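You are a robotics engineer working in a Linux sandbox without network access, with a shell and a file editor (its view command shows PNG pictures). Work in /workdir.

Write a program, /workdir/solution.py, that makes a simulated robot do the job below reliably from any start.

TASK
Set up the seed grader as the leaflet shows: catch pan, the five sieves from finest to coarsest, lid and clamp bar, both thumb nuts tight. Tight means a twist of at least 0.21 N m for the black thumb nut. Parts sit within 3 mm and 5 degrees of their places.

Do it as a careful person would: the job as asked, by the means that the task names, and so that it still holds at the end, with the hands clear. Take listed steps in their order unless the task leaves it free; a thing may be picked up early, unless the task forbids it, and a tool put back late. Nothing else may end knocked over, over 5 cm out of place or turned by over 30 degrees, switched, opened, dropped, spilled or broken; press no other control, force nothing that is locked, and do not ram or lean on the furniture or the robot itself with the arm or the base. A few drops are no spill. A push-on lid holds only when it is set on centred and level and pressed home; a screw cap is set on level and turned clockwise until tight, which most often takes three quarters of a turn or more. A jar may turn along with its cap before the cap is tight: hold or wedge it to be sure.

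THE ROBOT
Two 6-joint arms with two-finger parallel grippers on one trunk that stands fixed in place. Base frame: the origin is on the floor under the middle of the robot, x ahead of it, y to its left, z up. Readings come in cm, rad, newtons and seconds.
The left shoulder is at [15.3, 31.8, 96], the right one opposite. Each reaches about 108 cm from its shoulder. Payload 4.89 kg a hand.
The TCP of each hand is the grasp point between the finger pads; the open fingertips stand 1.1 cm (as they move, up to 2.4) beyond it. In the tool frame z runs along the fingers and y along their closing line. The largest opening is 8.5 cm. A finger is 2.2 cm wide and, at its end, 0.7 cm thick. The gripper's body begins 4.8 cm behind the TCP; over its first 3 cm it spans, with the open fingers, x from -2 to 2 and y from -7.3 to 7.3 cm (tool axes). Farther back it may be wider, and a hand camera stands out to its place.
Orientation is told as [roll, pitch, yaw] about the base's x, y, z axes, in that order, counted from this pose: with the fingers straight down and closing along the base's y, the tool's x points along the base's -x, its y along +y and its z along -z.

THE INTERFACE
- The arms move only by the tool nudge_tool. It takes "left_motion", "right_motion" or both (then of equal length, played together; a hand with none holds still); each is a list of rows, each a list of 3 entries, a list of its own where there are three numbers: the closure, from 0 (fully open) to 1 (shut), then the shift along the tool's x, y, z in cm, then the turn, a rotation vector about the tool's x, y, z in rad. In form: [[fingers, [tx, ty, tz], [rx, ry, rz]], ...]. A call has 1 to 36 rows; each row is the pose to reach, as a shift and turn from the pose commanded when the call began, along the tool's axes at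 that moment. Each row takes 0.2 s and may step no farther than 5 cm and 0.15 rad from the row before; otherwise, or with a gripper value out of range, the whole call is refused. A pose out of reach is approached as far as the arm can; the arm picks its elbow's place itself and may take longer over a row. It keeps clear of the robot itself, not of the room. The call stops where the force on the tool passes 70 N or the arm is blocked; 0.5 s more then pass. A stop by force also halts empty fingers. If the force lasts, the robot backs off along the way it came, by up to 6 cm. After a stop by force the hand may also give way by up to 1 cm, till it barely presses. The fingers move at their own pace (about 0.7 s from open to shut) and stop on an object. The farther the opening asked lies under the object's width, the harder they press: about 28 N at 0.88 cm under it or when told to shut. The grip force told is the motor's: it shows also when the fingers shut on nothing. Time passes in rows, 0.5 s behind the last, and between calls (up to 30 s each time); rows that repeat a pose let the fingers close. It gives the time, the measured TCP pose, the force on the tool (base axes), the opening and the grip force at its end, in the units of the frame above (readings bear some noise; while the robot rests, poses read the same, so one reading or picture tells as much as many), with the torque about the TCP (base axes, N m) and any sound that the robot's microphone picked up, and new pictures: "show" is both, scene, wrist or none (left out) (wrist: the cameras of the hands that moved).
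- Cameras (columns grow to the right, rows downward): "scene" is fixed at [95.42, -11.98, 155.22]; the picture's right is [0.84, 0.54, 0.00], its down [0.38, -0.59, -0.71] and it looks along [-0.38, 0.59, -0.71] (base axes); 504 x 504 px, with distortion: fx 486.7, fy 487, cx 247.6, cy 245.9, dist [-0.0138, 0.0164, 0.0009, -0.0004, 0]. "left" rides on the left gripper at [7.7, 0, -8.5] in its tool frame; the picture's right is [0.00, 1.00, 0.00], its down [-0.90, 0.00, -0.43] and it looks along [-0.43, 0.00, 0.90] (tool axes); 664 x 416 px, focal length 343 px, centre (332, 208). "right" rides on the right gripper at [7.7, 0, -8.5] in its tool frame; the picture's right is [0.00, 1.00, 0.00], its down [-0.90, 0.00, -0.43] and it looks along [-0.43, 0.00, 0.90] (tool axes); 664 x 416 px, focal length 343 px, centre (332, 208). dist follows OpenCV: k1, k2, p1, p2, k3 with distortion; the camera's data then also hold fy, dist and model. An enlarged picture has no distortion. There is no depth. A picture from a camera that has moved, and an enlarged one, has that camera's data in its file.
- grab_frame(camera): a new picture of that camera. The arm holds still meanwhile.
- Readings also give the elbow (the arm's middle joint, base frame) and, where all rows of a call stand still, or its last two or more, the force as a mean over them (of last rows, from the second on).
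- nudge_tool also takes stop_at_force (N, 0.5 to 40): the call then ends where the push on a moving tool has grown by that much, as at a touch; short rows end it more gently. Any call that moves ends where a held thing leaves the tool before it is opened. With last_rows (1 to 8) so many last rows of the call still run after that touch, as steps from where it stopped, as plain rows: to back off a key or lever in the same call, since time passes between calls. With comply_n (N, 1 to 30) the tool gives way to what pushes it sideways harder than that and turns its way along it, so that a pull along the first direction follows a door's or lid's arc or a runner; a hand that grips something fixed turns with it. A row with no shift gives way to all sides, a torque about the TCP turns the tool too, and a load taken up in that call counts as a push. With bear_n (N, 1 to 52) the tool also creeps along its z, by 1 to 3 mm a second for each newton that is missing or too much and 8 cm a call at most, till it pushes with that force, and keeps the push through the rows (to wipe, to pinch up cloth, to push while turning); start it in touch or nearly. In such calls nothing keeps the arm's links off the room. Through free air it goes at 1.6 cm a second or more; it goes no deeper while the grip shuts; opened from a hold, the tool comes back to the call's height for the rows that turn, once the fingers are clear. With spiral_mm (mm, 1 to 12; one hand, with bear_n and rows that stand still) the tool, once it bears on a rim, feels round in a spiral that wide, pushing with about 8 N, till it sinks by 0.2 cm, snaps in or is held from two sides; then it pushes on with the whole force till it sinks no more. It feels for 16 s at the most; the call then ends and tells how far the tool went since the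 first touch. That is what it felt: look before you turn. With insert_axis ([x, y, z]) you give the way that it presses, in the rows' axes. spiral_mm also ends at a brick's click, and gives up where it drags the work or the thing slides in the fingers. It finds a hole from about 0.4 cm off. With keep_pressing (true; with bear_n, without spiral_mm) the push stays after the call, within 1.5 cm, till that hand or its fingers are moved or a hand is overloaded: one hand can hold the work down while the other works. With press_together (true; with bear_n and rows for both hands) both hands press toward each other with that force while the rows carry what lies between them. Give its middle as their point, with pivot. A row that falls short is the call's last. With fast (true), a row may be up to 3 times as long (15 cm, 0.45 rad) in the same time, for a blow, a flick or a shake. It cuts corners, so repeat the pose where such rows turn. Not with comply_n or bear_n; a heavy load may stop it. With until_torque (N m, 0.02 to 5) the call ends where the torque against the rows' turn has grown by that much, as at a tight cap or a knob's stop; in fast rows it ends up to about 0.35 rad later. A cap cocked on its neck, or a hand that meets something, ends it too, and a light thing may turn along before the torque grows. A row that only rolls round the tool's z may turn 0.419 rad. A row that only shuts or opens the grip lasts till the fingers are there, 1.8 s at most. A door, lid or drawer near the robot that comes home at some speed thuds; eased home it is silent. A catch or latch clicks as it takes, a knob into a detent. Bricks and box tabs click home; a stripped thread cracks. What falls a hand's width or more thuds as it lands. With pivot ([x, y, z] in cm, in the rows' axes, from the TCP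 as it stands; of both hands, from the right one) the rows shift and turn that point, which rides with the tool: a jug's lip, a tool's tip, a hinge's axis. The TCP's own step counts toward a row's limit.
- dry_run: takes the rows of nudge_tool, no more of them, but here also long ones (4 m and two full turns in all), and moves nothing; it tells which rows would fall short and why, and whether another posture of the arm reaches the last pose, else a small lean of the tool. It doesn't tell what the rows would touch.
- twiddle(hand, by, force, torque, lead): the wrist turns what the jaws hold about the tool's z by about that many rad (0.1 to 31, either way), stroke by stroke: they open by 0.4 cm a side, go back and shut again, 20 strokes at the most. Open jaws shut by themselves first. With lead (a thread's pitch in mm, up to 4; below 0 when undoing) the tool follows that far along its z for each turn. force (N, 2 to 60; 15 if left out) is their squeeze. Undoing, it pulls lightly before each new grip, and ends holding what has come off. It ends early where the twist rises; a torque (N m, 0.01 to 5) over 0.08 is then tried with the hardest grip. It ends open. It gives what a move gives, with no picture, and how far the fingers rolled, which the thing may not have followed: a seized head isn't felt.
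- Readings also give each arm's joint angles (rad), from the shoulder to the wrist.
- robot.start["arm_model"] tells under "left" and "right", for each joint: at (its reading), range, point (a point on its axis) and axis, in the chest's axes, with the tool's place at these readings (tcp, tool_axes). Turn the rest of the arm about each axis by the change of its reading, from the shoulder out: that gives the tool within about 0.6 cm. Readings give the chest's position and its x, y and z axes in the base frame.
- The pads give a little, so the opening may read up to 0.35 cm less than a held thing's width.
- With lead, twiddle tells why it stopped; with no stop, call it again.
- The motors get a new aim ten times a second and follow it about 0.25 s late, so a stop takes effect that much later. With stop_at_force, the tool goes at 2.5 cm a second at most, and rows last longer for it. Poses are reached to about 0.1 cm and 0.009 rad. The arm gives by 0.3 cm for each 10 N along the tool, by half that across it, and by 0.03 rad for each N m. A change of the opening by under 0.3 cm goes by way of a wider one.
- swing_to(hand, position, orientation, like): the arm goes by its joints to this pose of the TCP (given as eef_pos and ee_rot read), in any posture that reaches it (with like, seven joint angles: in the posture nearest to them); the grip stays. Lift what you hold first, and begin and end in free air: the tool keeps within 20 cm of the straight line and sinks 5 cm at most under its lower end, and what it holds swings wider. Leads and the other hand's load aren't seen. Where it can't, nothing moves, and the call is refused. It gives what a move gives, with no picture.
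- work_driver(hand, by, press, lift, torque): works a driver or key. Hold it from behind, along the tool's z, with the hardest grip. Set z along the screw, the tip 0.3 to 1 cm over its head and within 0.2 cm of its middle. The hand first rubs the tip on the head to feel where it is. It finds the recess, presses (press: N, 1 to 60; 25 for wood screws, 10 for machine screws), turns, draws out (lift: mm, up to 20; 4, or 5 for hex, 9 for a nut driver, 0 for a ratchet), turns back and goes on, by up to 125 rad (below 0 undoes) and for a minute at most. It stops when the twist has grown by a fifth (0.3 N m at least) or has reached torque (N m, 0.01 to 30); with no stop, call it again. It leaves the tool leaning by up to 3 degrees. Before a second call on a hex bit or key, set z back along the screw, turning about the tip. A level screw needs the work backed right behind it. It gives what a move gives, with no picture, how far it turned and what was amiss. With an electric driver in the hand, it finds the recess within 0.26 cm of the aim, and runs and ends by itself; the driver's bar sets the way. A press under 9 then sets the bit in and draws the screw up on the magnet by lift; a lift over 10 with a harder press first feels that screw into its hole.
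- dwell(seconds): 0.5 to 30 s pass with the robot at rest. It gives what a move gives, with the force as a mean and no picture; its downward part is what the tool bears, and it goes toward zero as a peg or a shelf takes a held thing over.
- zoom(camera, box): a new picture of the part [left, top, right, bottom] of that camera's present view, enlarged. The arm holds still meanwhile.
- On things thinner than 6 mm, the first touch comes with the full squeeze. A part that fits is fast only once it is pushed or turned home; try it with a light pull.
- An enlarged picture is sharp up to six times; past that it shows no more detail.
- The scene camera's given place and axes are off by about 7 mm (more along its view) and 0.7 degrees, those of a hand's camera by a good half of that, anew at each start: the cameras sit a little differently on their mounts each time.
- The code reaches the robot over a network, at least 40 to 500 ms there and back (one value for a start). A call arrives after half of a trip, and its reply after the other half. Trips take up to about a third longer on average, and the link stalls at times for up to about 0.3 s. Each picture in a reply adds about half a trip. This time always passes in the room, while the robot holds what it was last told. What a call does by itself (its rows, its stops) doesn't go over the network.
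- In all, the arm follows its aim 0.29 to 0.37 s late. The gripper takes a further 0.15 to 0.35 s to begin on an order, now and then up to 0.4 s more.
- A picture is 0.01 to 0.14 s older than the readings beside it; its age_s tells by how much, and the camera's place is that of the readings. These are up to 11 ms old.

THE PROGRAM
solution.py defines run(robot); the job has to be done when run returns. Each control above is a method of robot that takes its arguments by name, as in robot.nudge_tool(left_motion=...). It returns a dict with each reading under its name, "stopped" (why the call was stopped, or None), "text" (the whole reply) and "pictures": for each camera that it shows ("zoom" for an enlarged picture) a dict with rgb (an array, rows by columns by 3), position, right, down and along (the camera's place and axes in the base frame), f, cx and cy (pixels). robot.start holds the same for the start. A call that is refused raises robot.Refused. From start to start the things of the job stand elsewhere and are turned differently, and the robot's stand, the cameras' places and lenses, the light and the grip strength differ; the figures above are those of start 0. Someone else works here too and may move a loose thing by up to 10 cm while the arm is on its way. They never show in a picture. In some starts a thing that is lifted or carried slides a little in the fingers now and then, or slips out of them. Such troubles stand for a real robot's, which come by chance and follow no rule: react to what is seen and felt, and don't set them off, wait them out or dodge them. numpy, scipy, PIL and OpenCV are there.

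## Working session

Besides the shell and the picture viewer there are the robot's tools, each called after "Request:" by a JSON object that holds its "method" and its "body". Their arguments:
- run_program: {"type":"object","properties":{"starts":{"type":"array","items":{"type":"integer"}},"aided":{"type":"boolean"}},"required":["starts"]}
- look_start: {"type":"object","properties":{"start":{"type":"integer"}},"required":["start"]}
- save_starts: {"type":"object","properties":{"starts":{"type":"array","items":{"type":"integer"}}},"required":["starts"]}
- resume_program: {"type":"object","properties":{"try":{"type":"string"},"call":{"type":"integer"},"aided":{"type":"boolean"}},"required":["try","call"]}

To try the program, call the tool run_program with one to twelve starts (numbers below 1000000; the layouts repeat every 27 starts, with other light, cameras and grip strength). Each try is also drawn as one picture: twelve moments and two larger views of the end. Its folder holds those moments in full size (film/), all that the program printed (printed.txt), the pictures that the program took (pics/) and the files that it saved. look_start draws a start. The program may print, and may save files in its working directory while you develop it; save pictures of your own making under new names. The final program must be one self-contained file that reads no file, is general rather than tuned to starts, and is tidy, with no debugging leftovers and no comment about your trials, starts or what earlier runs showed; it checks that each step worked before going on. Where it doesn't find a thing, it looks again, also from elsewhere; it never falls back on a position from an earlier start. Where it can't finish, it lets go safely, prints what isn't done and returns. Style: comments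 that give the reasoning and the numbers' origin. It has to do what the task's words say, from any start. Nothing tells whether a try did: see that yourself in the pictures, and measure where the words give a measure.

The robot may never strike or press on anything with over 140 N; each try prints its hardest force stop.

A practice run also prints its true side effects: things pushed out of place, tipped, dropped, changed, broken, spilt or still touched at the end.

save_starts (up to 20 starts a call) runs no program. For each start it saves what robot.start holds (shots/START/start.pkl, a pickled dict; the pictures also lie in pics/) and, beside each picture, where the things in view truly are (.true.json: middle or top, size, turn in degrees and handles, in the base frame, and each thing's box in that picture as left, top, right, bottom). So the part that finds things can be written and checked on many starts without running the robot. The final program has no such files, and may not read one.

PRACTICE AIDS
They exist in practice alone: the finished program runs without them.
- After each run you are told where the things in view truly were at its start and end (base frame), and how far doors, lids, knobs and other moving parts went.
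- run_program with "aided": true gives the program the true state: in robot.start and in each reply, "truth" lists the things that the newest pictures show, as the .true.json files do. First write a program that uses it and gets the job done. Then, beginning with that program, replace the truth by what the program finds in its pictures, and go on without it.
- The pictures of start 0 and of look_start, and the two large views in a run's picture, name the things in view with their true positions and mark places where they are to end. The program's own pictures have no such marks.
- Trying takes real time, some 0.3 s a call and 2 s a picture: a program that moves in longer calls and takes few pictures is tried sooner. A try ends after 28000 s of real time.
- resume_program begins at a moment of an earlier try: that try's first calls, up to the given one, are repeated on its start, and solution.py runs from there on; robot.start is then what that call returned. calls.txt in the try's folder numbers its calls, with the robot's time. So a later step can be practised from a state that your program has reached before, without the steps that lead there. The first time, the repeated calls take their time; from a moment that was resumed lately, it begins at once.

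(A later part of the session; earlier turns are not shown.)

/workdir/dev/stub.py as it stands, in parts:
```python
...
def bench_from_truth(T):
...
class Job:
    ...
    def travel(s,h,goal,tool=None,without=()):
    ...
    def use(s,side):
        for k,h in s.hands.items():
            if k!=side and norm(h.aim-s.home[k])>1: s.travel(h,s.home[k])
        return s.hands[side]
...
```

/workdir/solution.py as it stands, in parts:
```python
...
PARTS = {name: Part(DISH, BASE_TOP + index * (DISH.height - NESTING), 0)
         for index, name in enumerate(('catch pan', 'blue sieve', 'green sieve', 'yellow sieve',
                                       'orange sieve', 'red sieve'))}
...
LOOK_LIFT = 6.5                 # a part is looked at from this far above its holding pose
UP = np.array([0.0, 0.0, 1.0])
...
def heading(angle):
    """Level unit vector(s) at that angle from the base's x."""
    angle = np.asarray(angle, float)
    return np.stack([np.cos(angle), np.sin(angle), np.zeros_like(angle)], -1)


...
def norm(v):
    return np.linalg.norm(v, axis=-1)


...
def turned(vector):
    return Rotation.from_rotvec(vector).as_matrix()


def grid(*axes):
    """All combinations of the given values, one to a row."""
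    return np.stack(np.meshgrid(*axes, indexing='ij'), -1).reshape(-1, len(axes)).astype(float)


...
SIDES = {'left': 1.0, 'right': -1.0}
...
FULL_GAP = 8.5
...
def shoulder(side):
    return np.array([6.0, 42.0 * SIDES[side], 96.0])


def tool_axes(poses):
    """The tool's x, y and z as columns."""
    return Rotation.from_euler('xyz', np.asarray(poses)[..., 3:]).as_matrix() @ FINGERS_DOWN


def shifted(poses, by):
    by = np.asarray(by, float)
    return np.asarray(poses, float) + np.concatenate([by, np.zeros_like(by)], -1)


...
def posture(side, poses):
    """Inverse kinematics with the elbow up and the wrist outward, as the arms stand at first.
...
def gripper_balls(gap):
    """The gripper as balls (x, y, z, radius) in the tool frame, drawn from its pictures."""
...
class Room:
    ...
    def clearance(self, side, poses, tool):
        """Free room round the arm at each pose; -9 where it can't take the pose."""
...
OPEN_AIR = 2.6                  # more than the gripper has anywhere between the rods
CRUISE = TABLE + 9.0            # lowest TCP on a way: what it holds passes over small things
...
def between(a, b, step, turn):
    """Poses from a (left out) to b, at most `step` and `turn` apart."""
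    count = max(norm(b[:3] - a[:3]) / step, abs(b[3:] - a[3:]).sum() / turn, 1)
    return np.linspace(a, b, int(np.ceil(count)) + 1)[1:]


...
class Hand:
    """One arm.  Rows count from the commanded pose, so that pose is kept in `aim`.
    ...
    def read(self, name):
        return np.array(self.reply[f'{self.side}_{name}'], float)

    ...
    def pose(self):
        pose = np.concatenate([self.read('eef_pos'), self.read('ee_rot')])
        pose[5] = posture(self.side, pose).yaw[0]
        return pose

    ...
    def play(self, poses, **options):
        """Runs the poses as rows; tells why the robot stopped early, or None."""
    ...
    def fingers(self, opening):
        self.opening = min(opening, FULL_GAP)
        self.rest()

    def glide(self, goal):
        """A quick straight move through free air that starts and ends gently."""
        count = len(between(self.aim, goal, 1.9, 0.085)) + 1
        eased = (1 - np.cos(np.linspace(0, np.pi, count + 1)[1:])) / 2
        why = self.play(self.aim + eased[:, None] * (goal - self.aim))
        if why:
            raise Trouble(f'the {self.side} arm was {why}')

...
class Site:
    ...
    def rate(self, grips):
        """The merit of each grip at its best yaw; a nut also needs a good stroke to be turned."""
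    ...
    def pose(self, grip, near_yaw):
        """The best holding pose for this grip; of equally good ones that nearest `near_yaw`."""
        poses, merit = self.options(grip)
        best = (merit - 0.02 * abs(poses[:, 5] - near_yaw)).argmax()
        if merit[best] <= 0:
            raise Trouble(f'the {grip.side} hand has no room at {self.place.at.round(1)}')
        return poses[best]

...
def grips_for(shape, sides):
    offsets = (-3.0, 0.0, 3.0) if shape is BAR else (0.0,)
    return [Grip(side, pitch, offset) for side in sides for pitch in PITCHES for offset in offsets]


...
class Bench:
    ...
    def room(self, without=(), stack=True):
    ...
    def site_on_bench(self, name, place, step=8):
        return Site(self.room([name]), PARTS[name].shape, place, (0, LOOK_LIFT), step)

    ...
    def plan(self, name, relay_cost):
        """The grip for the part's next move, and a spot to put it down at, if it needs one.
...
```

```bash
cd /workdir && cat > dev/mech_run3.py <<'EOF'
def run(robot):
    h=Hand(robot,'left'); h.opening=4.6
    def t(tag): 
        print(tag,h.pose[[2,5]],'aim',h.aim[5].round(3),'F',h.read('force'),'T',h.read('wrist_torque'),h.gap,(h.reply['stopped'] or '')[30:130],[(x['centre'],x['yaw'],x['tilt'],x['foot_top_z'][0]) for x in h.reply['truth'] if ('nut' in x['name'] or 'bar' in x['name'] or 'stand' in x['name']) and x['centre'][2]>80],[x for x in h.reply['text'].split('\n') if not x.startswith(('left_e','left_f','left_j','left_wrist_torque:','right_','chest','time_s','left joints','right joints','stop','hardest'))])
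    robot.grab_frame(camera='scene')
    for k in range(4):
        h.glide(np.append(h.aim[:5],2.5)); h.fingers(2.0); t('grip')
        why=h.play(between(h.aim,h.aim-[0,0,0.07,0,0,3.7],1,0.1),until_torque=0.1); t('turn')
        if why: break
        h.fingers(4.6)
    for i in range(30):
        h.play([h.aim-[0,0,0,0,0,0.04]]*4); t('step')
        if abs(h.read('wrist_torque')[2])>1.5: break
    h.fingers(4.6); t('open')
EOF
cat src/[1-4]*.py dev/stub.py dev/mech_run3.py > solution.py
```

```text
(no output)
```

Request:
{"method": "resume_program", "body": {"try": "014_start12", "call": 182, "aided": true}}

```text
start 12: the program ran to its end; ended at 774 s after 43 calls; force stops 0; side effects: none; picture: runs/015_start12/film.png
truly, at the start (base frame, cm): seed grader stand middle [67.9, 59.7, 86.6], turned 113.0 degrees; catch pan middle [47.1, 65.8, 75.6], turned -14.0 degrees; blue sieve middle [67.0, 38.0, 75.6], turned 75.0 degrees; green sieve middle [37.1, 78.8, 75.6], turned -130.0 degrees; yellow sieve middle [79.0, 44.7, 75.6], turned 109.0 degrees; orange sieve middle [46.5, 86.5, 75.6], turned 27.0 degrees; red sieve middle [75.6, 27.8, 75.6], turned 179.0 degrees; white sieve lid middle [29.7, 69.9, 75.2], turned -109.0 degrees; clamp bar middle [51.2, 47.9, 74.6], turned 95.0 degrees; black thumb nut middle [89.5, 55.7, 74.9], turned -161.0 degrees; black thumb nut middle [58.5, 32.9, 74.9], turned 171.0 degrees; orange nozzle middle [15.8, 91.0, 76.8], turned -45.0 degrees; grey cage middle [24.0, 85.6, 76.1], turned -45.0 degrees; grey cage middle [28.6, 90.2, 76.1], turned -45.0 degrees; orange nozzle middle [12.7, 94.0, 76.8], turned -45.0 degrees; orange nozzle middle [9.7, 97.1, 76.8], turned -45.0 degrees
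truly, at the end (base frame, cm): seed grader stand middle [67.9, 59.7, 86.6], turned 113.0 degrees; catch pan middle [67.9, 59.8, 80.0], turned -10.0 degrees; blue sieve middle [67.8, 59.8, 82.6], turned 77.0 degrees; green sieve middle [67.7, 59.7, 85.2], turned -128.0 degrees; yellow sieve middle [67.8, 59.7, 87.8], turned 114.0 degrees; orange sieve middle [67.8, 59.7, 90.4], turned 33.0 degrees; red sieve middle [67.9, 59.7, 93.0], turned -163.0 degrees; white sieve lid middle [67.9, 59.7, 95.2], turned -108.0 degrees; clamp bar middle [67.9, 59.8, 97.2], turned 113.0 degrees; black thumb nut middle [65.4, 65.5, 98.7], turned 37.0 degrees; black thumb nut middle [58.5, 32.9, 74.9], turned 171.0 degrees; leaflet middle [77.2, 83.4, 87.3], turned -52.0 degrees
.5 ] 3.16  [([67.9, 59.7, 86.6], 113.0, 0, 74.0), ([67.9, 59.8, 97.2], 113.0, 0, 96.6), ([65.4, 65.5, 98.7], 39.0, 0, 97.8)] ['left_mean force: [0.04, -0.11, -0.25]']
step [101.04   -1.833] aim -1.847 F [-0.7  0.2 -0.2] T [0.07 0.21 0.48] 3.16  [([67.9, 59.7, 86.6], 113.0, 0, 74.0), ([67.9, 59.8, 97.2], 113.0, 0, 96.6), ([65.4, 65.5, 98.7], 39.0, 0, 97.8)] ['left_mean force: [0.0, 0.18, -0.07]']
step [101.05   -1.871] aim -1.887 F [ 2.5 -0.8 -0.4] T [-0.02  0.17  0.44] 3.22  [([67.9, 59.7, 86.6], 113.0, 0, 74.0), ([67.9, 59.8, 97.2], 113.0, 0, 96.6), ([65.4, 65.5, 98.7], 38.0, 0, 97.8)] ['left_mean force: [2.91, -0.04, 0.0]']
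step [101.06   -1.911] aim -1.927 F [ 3.8  0.  -0.2] T [0.04 0.02 0.39] 3.22  [([67.9, 59.7, 86.6], 113.0, 0, 74.0), ([67.9, 59.8, 97.2], 113.0, 0, 96.6), ([65.4, 65.5, 98.7], 38.0, 0, 97.8)] ['left_mean force: [2.42, -0.03, -0.09]']
step [101.07   -1.951] aim -1.967 F [-1.9  0.1 -0.7] T [-0.17 -0.22  0.29] 3.22  [([67.9, 59.7, 86.6], 113.0, 0, 74.0), ([67.9, 59.8, 97.2], 113.0, 0, 96.6), ([65.4, 65.5, 98.7], 38.0, 0, 97.8)] ['left_mean force: [0.6, -0.55, 0.08]']
step [101.07   -1.992] aim -2.007 F [ 0.8 -1.   0.4] T [-0.13 -0.26  0.23] 3.22  [([67.9, 59.7, 86.6], 113.0, 0, 74.0), ([67.9, 59.8, 97.2], 113.0, 0, 96.6), ([65.4, 65.5, 98.7], 37.0, 0, 97.8)] ['left_mean force: [0.21, 0.2, 0.42]']
step [101.07   -2.035] aim -2.047 F [-1.1  0.8 -0.1] T [-0.07 -0.07  0.25] 3.22  [([67.9, 59.7, 86.6], 113.0, 0, 74.0), ([67.9, 59.8, 97.2], 113.0, 0, 96.6), ([65.4, 65.5, 98.7], 37.0, 0, 97.8)] ['left_mean force: [-0.16, 0.09, 0.1]']
step [101.08   -2.081] aim -2.087 F [2.3 0.  0.1] T [0.17 0.36 0.01] 3.17  [([67.9, 59.7, 86.6], 113.0, 0, 74.0), ([67.9, 59.8, 97.2], 113.0, 0, 96.6), ([65.4, 65.5, 98.7], 37.0, 0, 97.8)] ['left_mean force: [-0.14, 0.05, 0.3]']
step [101.07   -2.118] aim -2.127 F [ 0.  -3.   0.2] T [0.02 0.23 0.15] 3.17  [([67.9, 59.7, 86.6], 113.0, 0, 74.0), ([67.9, 59.8, 97.2], 113.0, 0, 96.6), ([65.4, 65.5, 98.7], 37.0, 0, 97.8)] ['left_mean force: [0.24, -1.1, 0.19]']
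step [101.08   -2.164] aim -2.167 F [3.4 0.1 0.2] T [-0.09 -0.09  0.02] 3.14  [([67.9, 59.7, 86.6], 113.0, 0, 74.0), ([67.9, 59.8, 97.2], 113.0, 0, 96.6), ([65.4, 65.5, 98.7], 37.0, 0, 97.8)] ['left_mean force: [2.29, 0.06, 0.05]']
open [100.97   -2.166] aim -2.167 F [-0.3 -1.3 -0.3] T [-0.01  0.   -0.02] 4.59  [([67.9, 59.7, 86.6], 113.0, 0, 74.0), ([67.9, 59.8, 97.2], 113.0, 0, 96.6), ([65.4, 65.5, 98.7], 37.0, 0, 97.8)] ['left_mean force: [0.12, 0.0, -0.09]']
```

```bash
cd /workdir && cat runs/015_start12/printed.txt | sed 's/(\[67.9, 59.7, 86.6\], 113.0, 0, 74.0), (\[67.9, 59.8, 97.2\], 113.0, 0, 96.6), //' | cut -c1-300
```

```text
grip [101.16    2.501] aim 2.5 F [ 2.   3.3 -0.7] T [-0.01 -0.02 -0.02] 3.17  [([65.4, 65.5, 98.8], 123.0, 0, 97.9)] ['left_mean force: [1.46, 1.65, -0.1]']
turn [101.06   -1.204] aim -1.2 F [-0.7  3.5  0.1] T [ 0.03 -0.04  0.07] 3.17  [([65.4, 65.5, 98.8], -89.0, 0, 97.8)] []
grip [101.06    2.501] aim 2.5 F [2.  2.8 0.1] T [ 0.03 -0.08  0.01] 3.18  [([65.4, 65.5, 98.8], -89.0, 0, 97.8)] ['left_mean force: [1.5, 1.78, 0.18]']
turn [101.02   -0.967] aim -0.967 F [ 1.   0.6 -0.7] T [ 0.06  0.06 -0.06] 3.18  the torque grew by the amount asked; the commanded pose is now the measured one [([65.4, 65.5, 98.7], 73.0, 0, 97.8)] []
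step [101.02   -0.998] aim -1.007 F [ 0.3 -0.4  0.7] T [ 0.02 -0.04  0.06] 3.18  [([65.4, 65.5, 98.7], 71.0, 0, 97.8)] ['left_mean force: [-0.23, -0.05, -0.2]']
step [101.02   -1.042] aim -1.047 F [ 0.  -0.1 -0.1] T [ 0.03 -0.07  0.02] 3.18  [([65.4, 65.5, 98.7], 69.0, 0, 97.8)] ['left_mean force: [0.0, -0.2, 0.26]']
step [101.02   -1.079] aim -1.087 F [ 0.6 -1.   1.1] T [ 0.02 -0.03  0.08] 3.18  [([65.4, 65.5, 98.7], 67.0, 0, 97.8)] ['left_mean force: [-0.09, 0.17, 0.37]']
step [101.02   -1.119] aim -1.127 F [-0.9  0.4  0. ] T [ 0.05 -0.04  0.09] 3.18  [([65.4, 65.5, 98.7], 64.0, 0, 97.8)] ['left_mean force: [0.17, -0.05, 0.19]']
step [101.02   -1.161] aim -1.167 F [0.4 0.4 0.8] T [-0.06  0.07  0.07] 3.18  [([65.4, 65.5, 98.7], 64.0, 0, 97.8)] ['left_mean force: [0.58, 0.25, 0.27]']
step [101.02   -1.197] aim -1.207 F [-0.3  0.8  0.2] T [-0.03  0.09  0.08] 3.12  [([65.4, 65.5, 98.7], 64.0, 0, 97.8)] ['left_mean force: [0.15, 0.39, 0.25]']
step [101.02   -1.239] aim -1.247 F [0.1 0.4 0.3] T [-0.07  0.05  0.15] 3.12  [([65.4, 65.5, 98.7], 62.0, 0, 97.8)] ['left_mean force: [0.36, 0.18, 0.03]']
step [101.02   -1.279] aim -1.287 F [-0.4 -0.8  1.6] T [-0.05 -0.04  0.21] 3.12  [([65.4, 65.5, 98.7], 60.0, 0, 97.8)] ['left_mean force: [0.3, 0.28, 0.03]']
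step [101.02   -1.316] aim -1.327 F [ 0.6  0.8 -0.1] T [-0.09  0.09  0.16] 3.06  [([65.4, 65.5, 98.7], 58.0, 0, 97.8)] ['left_mean force: [0.35, 0.06, 0.18]']
step [101.01   -1.354] aim -1.367 F [ 0.   3.5 -0.5] T [0.04 0.09 0.22] 3.06  [([65.4, 65.5, 98.7], 57.0, 0, 97.8)] ['left_mean force: [0.22, 1.0, -0.08]']
step [101.01   -1.393] aim -1.407 F [0.  3.  0.5] T [0.   0.08 0.21] 3.06  [([65.4, 65.5, 98.7], 55.0, 0, 97.8)] ['left_mean force: [0.06, 3.0, 0.02]']
step [101.01   -1.431] aim -1.447 F [-0.2  2.4 -1.3] T [ 0.04 -0.1   0.32] 3.06  [([65.4, 65.5, 98.7], 54.0, 0, 97.8)] ['left_mean force: [0.06, 2.97, 0.16]']
step [101.01   -1.469] aim -1.487 F [0.6 3.  0.5] T [0.09 0.08 0.33] 3.06  [([65.4, 65.5, 98.7], 52.0, 0, 97.8)] ['left_mean force: [0.19, 3.51, 0.11]']
step [101.01   -1.509] aim -1.527 F [-1.1  3.8  0.5] T [-0.08  0.05  0.37] 3.12  [([65.4, 65.5, 98.7], 50.0, 0, 97.8)] ['left_mean force: [0.24, 3.1, 0.14]']
step [101.01  -1.55] aim -1.567 F [ 0.7  0.3 -1.5] T [ 0.06 -0.03  0.33] 3.12  [([65.4, 65.5, 98.7], 48.0, 0, 97.8)] ['left_mean force: [0.51, 0.58, 0.43]']
step [101.01   -1.584] aim -1.607 F [0.7 0.6 0.5] T [-0.08  0.18  0.48] 3.12  [([65.4, 65.5, 98.7], 46.0, 0, 97.8)] ['left_mean force: [0.75, 2.17, 0.84]']
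step [101.01   -1.634] aim -1.647 F [-0.3 -0.5 -0.2] T [0.08 0.34 0.34] 3.12  [([65.4, 65.5, 98.7], 44.0, 0, 97.8)] ['left_mean force: [0.46, -0.21, 0.02]']
step [101.01   -1.665] aim -1.687 F [-1.1  3.1 -0.3] T [-0.12 -0.21  0.48] 3.12  [([65.4, 65.5, 98.7], 43.0, 0, 97.8)] ['left_mean force: [-0.21, 2.63, -0.11]']
step [101.02   -1.707] aim -1.727 F [ 0.4 -0.5  1. ] T [0.13 0.13 0.42] 3.12  [([65.4, 65.5, 98.7], 41.0, 0, 97.8)] ['left_mean force: [-0.18, -0.16, 0.32]']
step [101.03   -1.749] aim -1.767 F [ 1.6  0.4 -1. ] T [0.14 0.29 0.45] 3.16  [([65.4, 65.5, 98.7], 39.0, 0, 97.8)] ['left_mean force: [0.24, -0.17, -0.16]']
step [101.03   -1.787] aim -1.807 F [ 1.7 -0.1  0.3] T [-0.03 -0.16  0.5 ] 3.16  [([65.4, 65.5, 98.7], 39.0, 0, 97.8)] ['left_mean force: [0.04, -0.11, -0.25]']
step [101.04   -1.833] aim -1.847 F [-0.7  0.2 -0.2] T [0.07 0.21 0.48] 3.16  [([65.4, 65.5, 98.7], 39.0, 0, 97.8)] ['left_mean force: [0.0, 0.18, -0.07]']
step [101.05   -1.871] aim -1.887 F [ 2.5 -0.8 -0.4] T [-0.02  0.17  0.44] 3.22  [([65.4, 65.5, 98.7], 38.0, 0, 97.8)] ['left_mean force: [2.91, -0.04, 0.0]']
step [101.06   -1.911] aim -1.927 F [ 3.8  0.  -0.2] T [0.04 0.02 0.39] 3.22  [([65.4, 65.5, 98.7], 38.0, 0, 97.8)] ['left_mean force: [2.42, -0.03, -0.09]']
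step [101.07   -1.951] aim -1.967 F [-1.9  0.1 -0.7] T [-0.17 -0.22  0.29] 3.22  [([65.4, 65.5, 98.7], 38.0, 0, 97.8)] ['left_mean force: [0.6, -0.55, 0.08]']
step [101.07   -1.992] aim -2.007 F [ 0.8 -1.   0.4] T [-0.13 -0.26  0.23] 3.22  [([65.4, 65.5, 98.7], 37.0, 0, 97.8)] ['left_mean force: [0.21, 0.2, 0.42]']
step [101.07   -2.035] aim -2.047 F [-1.1  0.8 -0.1] T [-0.07 -0.07  0.25] 3.22  [([65.4, 65.5, 98.7], 37.0, 0, 97.8)] ['left_mean force: [-0.16, 0.09, 0.1]']
step [101.08   -2.081] aim -2.087 F [2.3 0.  0.1] T [0.17 0.36 0.01] 3.17  [([65.4, 65.5, 98.7], 37.0, 0, 97.8)] ['left_mean force: [-0.14, 0.05, 0.3]']
step [101.07   -2.118] aim -2.127 F [ 0.  -3.   0.2] T [0.02 0.23 0.15] 3.17  [([65.4, 65.5, 98.7], 37.0, 0, 97.8)] ['left_mean force: [0.24, -1.1, 0.19]']
step [101.08   -2.164] aim -2.167 F [3.4 0.1 0.2] T [-0.09 -0.09  0.02] 3.14  [([65.4, 65.5, 98.7], 37.0, 0, 97.8)] ['left_mean force: [2.29, 0.06, 0.05]']
open [100.97   -2.166] aim -2.167 F [-0.3 -1.3 -0.3] T [-0.01  0.   -0.02] 4.59  [([65.4, 65.5, 98.7], 37.0, 0, 97.8)] ['left_mean force: [0.12, 0.0, -0.09]']
```

```bash
cd /workdir && cat runs/013_start12/pics/018_left.json runs/013_start12/pics/205_zoom.json runs/013_start12/pics/001_scene.json; cat > dev/data_run.py <<'EOF'
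import json
CAMERA = np.array([7.7, 0.0, -8.5])
GAZE = np.array([-np.sin(0.3), 0.0, np.cos(0.3)])
def viewpoints(room, side, target, distance, count):
    poses = grid([0], [0], [0], [0], np.radians(np.arange(-30, 51, 10)), np.radians(np.arange(0, 360, 10)))
    poses[:, :3] = target - tool_axes(poses) @ (CAMERA + distance * GAZE)
    poses = poses[(room.clearance(side, poses, gripper_balls(FULL_GAP)) > OPEN_AIR + 1.5) & (poses[:, 2] > CRUISE)]
    if not len(poses): return []
    poses[:, 5] = posture(side, poses).yaw
    low, high = poses[:, 5].min(), poses[:, 5].max()
    wanted = (low + high) / 2 + min((high - low) / 2, 1.8) * (np.linspace(-1, 1, count) if count > 1 else np.zeros(1))
    return [poses[(abs(poses[:, 5] - yaw) + abs(poses[:, 4])).argmin()] for yaw in wanted]
def run(robot):
    T=list(robot.start['truth']); log=[]
    def merge(new):
        for t in new:
            old=[o for o in T if o['name']==t['name']]
            if 'nut' in t['name'] and len(old)<2 and all(norm(np.array(o['centre'])-t['centre'])>1 for o in old): old=[]
            if old and ('cage' not in t['name'] and 'nozzle' not in t['name']): T.remove(min(old,key=lambda o:norm(np.array(o['centre'])-t['centre'])))
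            if t not in T: T.append(t)
    J=Job(robot,T)
    def shot(tag,cam,box=None):
        r=robot.zoom(camera=cam,box=box) if box else robot.grab_frame(camera=cam)
        merge(r['truth']); J.bench=bench_from_truth(T); wall()
        log.append(dict(tag=tag,cam=cam,zoom=bool(box),truth=list(T),seen=r['truth'],poses={k:h.pose.tolist() for k,h in J.hands.items()},gaps={k:h.gap for k,h in J.hands.items()}))
        json.dump(log,open('log.json','w'))
    def wall():
        a=np.pi/4 if J.bench.stand.at[1]>20 else 0
        J.bench.tall=[(np.array([0,0,87])+116*heading(a),turned(a*UP),(7,50,13.5))]
    wall()
    for k,h in J.hands.items(): h.glide(J.home[k])
    shot('scene','scene')
    for x in (0,224):
        for y in (0,224): shot('tile','scene',[x,y,x+280,y+280])
    main=min(SIDES,key=lambda k:norm(shoulder(k)-J.bench.stand.at))
    for side in [main]+[k for k in SIDES if k!=main]:
        mine=[n for n,p in J.bench.loose.items() if min(SIDES,key=lambda k:norm(shoulder(k)-p.at))==side]
        if not mine: continue
        h=J.use(side)
        for p in viewpoints(J.bench.room(),side,J.bench.stand.at+12*UP,36,3):
            J.travel(h,p); shot('stand',side)
        for n in sorted(mine,key=lambda n:np.arctan2(*J.bench.loose[n].at[1::-1])):
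            sh=PARTS[n].shape
            try:
                grip,spot=J.bench.plan(n,5)
            except Trouble: grip=None
            site=J.bench.site_on_bench(n,J.bench.loose[n])
            if grip is None or grip.side!=side:
                G=grips_for(sh,[side]); grip=G[site.rate(G).argmax()]
            try: p=site.pose(grip,h.aim[5])
            except Trouble: continue
            J.travel(h,shifted(p,LOOK_LIFT*UP)); shot(n,side)
EOF
cat src/[1-4]*.py dev/stub.py dev/data_run.py > solution.py
```

```text
{"position": [60.67, 62.06, 90.34], "right": [0.3086, 0.9512, 0.0008], "down": [0.8583, -0.2788, 0.4307], "along": [0.4098, -0.1323, -0.9026], "f": 343.4, "cx": 332.0, "cy": 208.0, "age_s": 0.099}{"position": [62.88, -7.17, 163.7], "right": [0.9908, 0.1352, 0.0], "down": [0.1064, -0.7801, -0.6166], "along": [-0.0834, 0.6109, -0.7873], "f": 3347.5, "cx": -186.2, "cy": 876.6, "age_s": 0.107}{"position": [62.88, -7.17, 163.7], "right": [0.9908, 0.1352, 0.0], "down": [0.1064, -0.7801, -0.6166], "along": [-0.0834, 0.6109, -0.7873], "f": 493.0, "cx": 247.6, "cy": 245.9, "fy": 493.3, "dist": [-0.0138, 0.0164, 0.0009, -0.0004, 0], "model": "radial", "age_s": 0.09}
```

Request:
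{"method": "run_program", "body": {"starts": [22,24,16,7], "aided": true}}

```text
start 22: the program ran to its end; ended at 77 s after 35 calls; force stops 0; side effects: none; picture: runs/016_start22/film.png
truly, at the start (base frame, cm): seed grader stand middle [78.0, 50.3, 86.6], turned -120.0 degrees; catch pan middle [48.6, 65.9, 75.6], turned -103.0 degrees; blue sieve middle [92.9, 39.7, 75.6], turned -75.0 degrees; green sieve middle [60.8, 83.0, 75.6], turned 165.0 degrees; yellow sieve middle [97.1, 26.0, 75.6], turned -109.0 degrees; orange sieve middle [67.3, 64.0, 75.6], turned -150.0 degrees; red sieve middle [79.9, 30.9, 75.6], turned -53.0 degrees; white sieve lid middle [47.3, 43.7, 75.2], turned -59.0 degrees; clamp bar middle [62.5, 41.8, 74.6], turned -49.0 degrees; black thumb nut middle [82.8, 17.0, 74.9], turned 146.0 degrees; black thumb nut middle [61.8, 33.3, 74.9], turned 64.0 degrees; grey cage middle [34.6, 75.0, 76.1], turned -45.0 degrees; grey cage middle [39.2, 79.5, 76.1], turned -45.0 degrees; grey cage middle [43.8, 84.1, 76.1], turned -45.0 degrees; orange nozzle middle [26.4, 80.4, 76.8], turned -45.0 degrees; orange nozzle middle [23.3, 83.4, 76.8], turned -45.0 degrees
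truly, at the end (base frame, cm): seed grader stand middle [78.0, 50.3, 86.6], turned -120.0 degrees; catch pan middle [48.6, 65.9, 75.6], turned -103.0 degrees; blue sieve middle [92.9, 39.7, 75.6], turned -75.0 degrees; green sieve middle [60.8, 83.0, 75.6], turned 165.0 degrees; yellow sieve middle [97.1, 26.0, 75.6], turned -109.0 degrees; orange sieve middle [67.3, 64.0, 75.6], turned -150.0 degrees; red sieve middle [79.9, 30.9, 75.6], turned -53.0 degrees; white sieve lid middle [47.3, 43.7, 75.2], turned -59.0 degrees; clamp bar middle [62.5, 41.8, 74.6], turned -49.0 degrees; black thumb nut middle [82.8, 17.0, 74.9], turned 146.0 degrees; black thumb nut middle [61.8, 33.3, 74.9], turned 64.0 degrees; grey cage middle [43.8, 84.1, 76.1], turned -45.0 degrees; grey cage middle [39.2, 79.5, 76.1], turned -45.0 degrees; grey cage middle [34.6, 75.0, 76.1], turned -45.0 degrees; orange nozzle middle [26.4, 80.4, 76.8], turned -45.0 degrees; leaflet middle [94.1, 65.1, 87.3], turned -48.0 degrees

start 24: the program ran to its end; ended at 111 s after 46 calls; force stops 0; side effects: none; picture: runs/016_start24/film.png
truly, at the start (base frame, cm): seed grader stand middle [87.4, -7.5, 86.6], turned 96.0 degrees; catch pan middle [82.5, 11.3, 75.6], turned -100.0 degrees; blue sieve middle [87.6, -24.4, 75.6], turned 84.0 degrees; green sieve middle [96.9, 20.7, 75.6], turned -177.0 degrees; yellow sieve middle [71.5, -31.8, 75.6], turned 24.0 degrees; orange sieve middle [93.7, 8.9, 75.6], turned -68.0 degrees; red sieve middle [91.5, -38.9, 75.6], turned -151.0 degrees; white sieve lid middle [70.5, 7.9, 75.2], turned -121.0 degrees; clamp bar middle [74.1, -9.0, 74.6], turned 121.0 degrees; black thumb nut middle [64.3, -12.0, 74.9], turned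 60.0 degrees; black thumb nut middle [77.2, -22.5, 74.9], turned -38.0 degrees; grey cage middle [77.5, 38.5, 76.1], turned -90.0 degrees
truly, at the end (base frame, cm): seed grader stand middle [87.4, -7.5, 86.6], turned 96.0 degrees; catch pan middle [84.0, 17.4, 75.6], turned -90.0 degrees; blue sieve middle [87.6, -24.4, 75.6], turned 84.0 degrees; green sieve middle [96.9, 20.7, 75.6], turned -177.0 degrees; yellow sieve middle [71.5, -31.8, 75.6], turned 24.0 degrees; orange sieve middle [93.7, 8.9, 75.6], turned -68.0 degrees; red sieve middle [91.5, -38.9, 75.6], turned -151.0 degrees; white sieve lid middle [70.5, 7.9, 75.2], turned -121.0 degrees; clamp bar middle [74.1, -9.0, 74.6], turned 121.0 degrees; black thumb nut middle [64.3, -12.0, 74.9], turned 60.0 degrees; black thumb nut middle [77.2, -22.5, 74.9], turned -38.0 degrees; grey cage middle [84.0, 38.5, 76.1], turned -90.0 degrees; grey cage middle [77.5, 38.5, 76.1], turned -90.0 degrees; leaflet middle [116.4, -2.7, 87.3], turned -86.0 degrees; nozzle block middle [75.5, 52.5, 75.0], turned -90.0 degrees

start 16: the program ran to its end; ended at 118 s after 48 calls; force stops 0; side effects: none; picture: runs/016_start16/film.png
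truly, at the start (base frame, cm): seed grader stand middle [92.2, -5.1, 86.6], turned 108.0 degrees; catch pan middle [96.7, 22.9, 75.6], turned -21.0 degrees; blue sieve middle [90.8, -22.8, 75.6], turned -61.0 degrees; green sieve middle [83.8, 24.1, 75.6], turned -60.0 degrees; yellow sieve middle [92.7, -38.8, 75.6], turned 129.0 degrees; orange sieve middle [75.4, -0.1, 75.6], turned 70.0 degrees; red sieve middle [77.4, -16.7, 75.6], turned -93.0 degrees; white sieve lid middle [70.8, 12.3, 75.2], turned 134.0 degrees; clamp bar middle [64.3, -10.3, 74.6], turned -70.0 degrees; black thumb nut middle [72.3, -26.0, 74.9], turned 104.0 degrees; black thumb nut middle [71.7, -41.5, 74.9], turned 81.0 degrees
truly, at the end (base frame, cm): seed grader stand middle [92.2, -5.1, 86.6], turned 108.0 degrees; catch pan middle [96.7, 22.9, 75.6], turned -21.0 degrees; blue sieve middle [90.8, -22.8, 75.6], turned -61.0 degrees; green sieve middle [83.8, 24.1, 75.6], turned -60.0 degrees; yellow sieve middle [92.7, -38.8, 75.6], turned 129.0 degrees; orange sieve middle [75.4, -0.1, 75.6], turned 70.0 degrees; red sieve middle [77.4, -16.7, 75.6], turned -93.0 degrees; white sieve lid middle [70.8, 12.3, 75.2], turned 134.0 degrees; clamp bar middle [64.3, -10.3, 74.6], turned -70.0 degrees; black thumb nut middle [72.3, -26.0, 74.9], turned 104.0 degrees; black thumb nut middle [71.7, -41.5, 74.9], turned 81.0 degrees; grey cage middle [84.0, 38.5, 76.1], turned -90.0 degrees; grey cage middle [77.5, 38.5, 76.1], turned -90.0 degrees; grey cage middle [90.5, 38.5, 76.1], turned -90.0 degrees; leaflet middle [114.0, -5.1, 87.3], turned -89.0 degrees

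start 7: the program ran to its end; ended at 127 s after 57 calls; force stops 0; side effects: none; picture: runs/016_start7/film.png
truly, at the start (base frame, cm): seed grader stand middle [87.2, -7.1, 86.6], turned -85.0 degrees; catch pan middle [81.6, 10.1, 75.6], turned 77.0 degrees; blue sieve middle [94.2, -24.6, 75.6], turned -64.0 degrees; green sieve middle [94.4, 22.1, 75.6], turned 35.0 degrees; yellow sieve middle [75.4, -29.9, 75.6], turned -55.0 degrees; orange sieve middle [77.6, 26.0, 75.6], turned -5.0 degrees; red sieve middle [65.6, -17.5, 75.6], turned 103.0 degrees; white sieve lid middle [62.4, -0.6, 75.2], turned 42.0 degrees; clamp bar middle [74.6, -10.1, 74.6], turned -81.0 degrees; black thumb nut middle [97.4, -2.9, 74.9], turned -172.0 degrees; black thumb nut middle [82.1, -20.8, 74.9], turned 112.0 degrees
truly, at the end (base frame, cm): seed grader stand middle [87.2, -7.1, 86.6], turned -85.0 degrees; catch pan middle [81.6, 10.1, 75.6], turned 77.0 degrees; blue sieve middle [94.2, -24.6, 75.6], turned -64.0 degrees; green sieve middle [94.4, 22.1, 75.6], turned 35.0 degrees; yellow sieve middle [75.4, -29.9, 75.6], turned -55.0 degrees; orange sieve middle [77.6, 26.0, 75.6], turned -5.0 degrees; red sieve middle [65.6, -17.5, 75.6], turned 103.0 degrees; white sieve lid middle [62.4, -0.6, 75.2], turned 42.0 degrees; clamp bar middle [74.6, -10.1, 74.6], turned -81.0 degrees; black thumb nut middle [97.4, -2.9, 74.9], turned -172.0 degrees; black thumb nut middle [82.1, -20.8, 74.9], turned 112.0 degrees; grey cage middle [77.5, 38.5, 76.1], turned -90.0 degrees; grey cage middle [84.0, 38.5, 76.1], turned -90.0 degrees; grey cage middle [90.5, 38.5, 76.1], turned -90.0 degrees; orange nozzle middle [75.5, 48.2, 76.8], turned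 -90.0 degrees; nozzle block middle [75.5, 52.5, 75.0], turned -90.0 degrees
```

```bash
ls /workdir/runs
```

```text
003_start5
004_start5
005_start2
006_start2
007_start2
008_start16
009_start16
010_start16
011_start2
012_start12
013_start12
014_start12
015_start12
016_start16
016_start22
016_start24
016_start7
```

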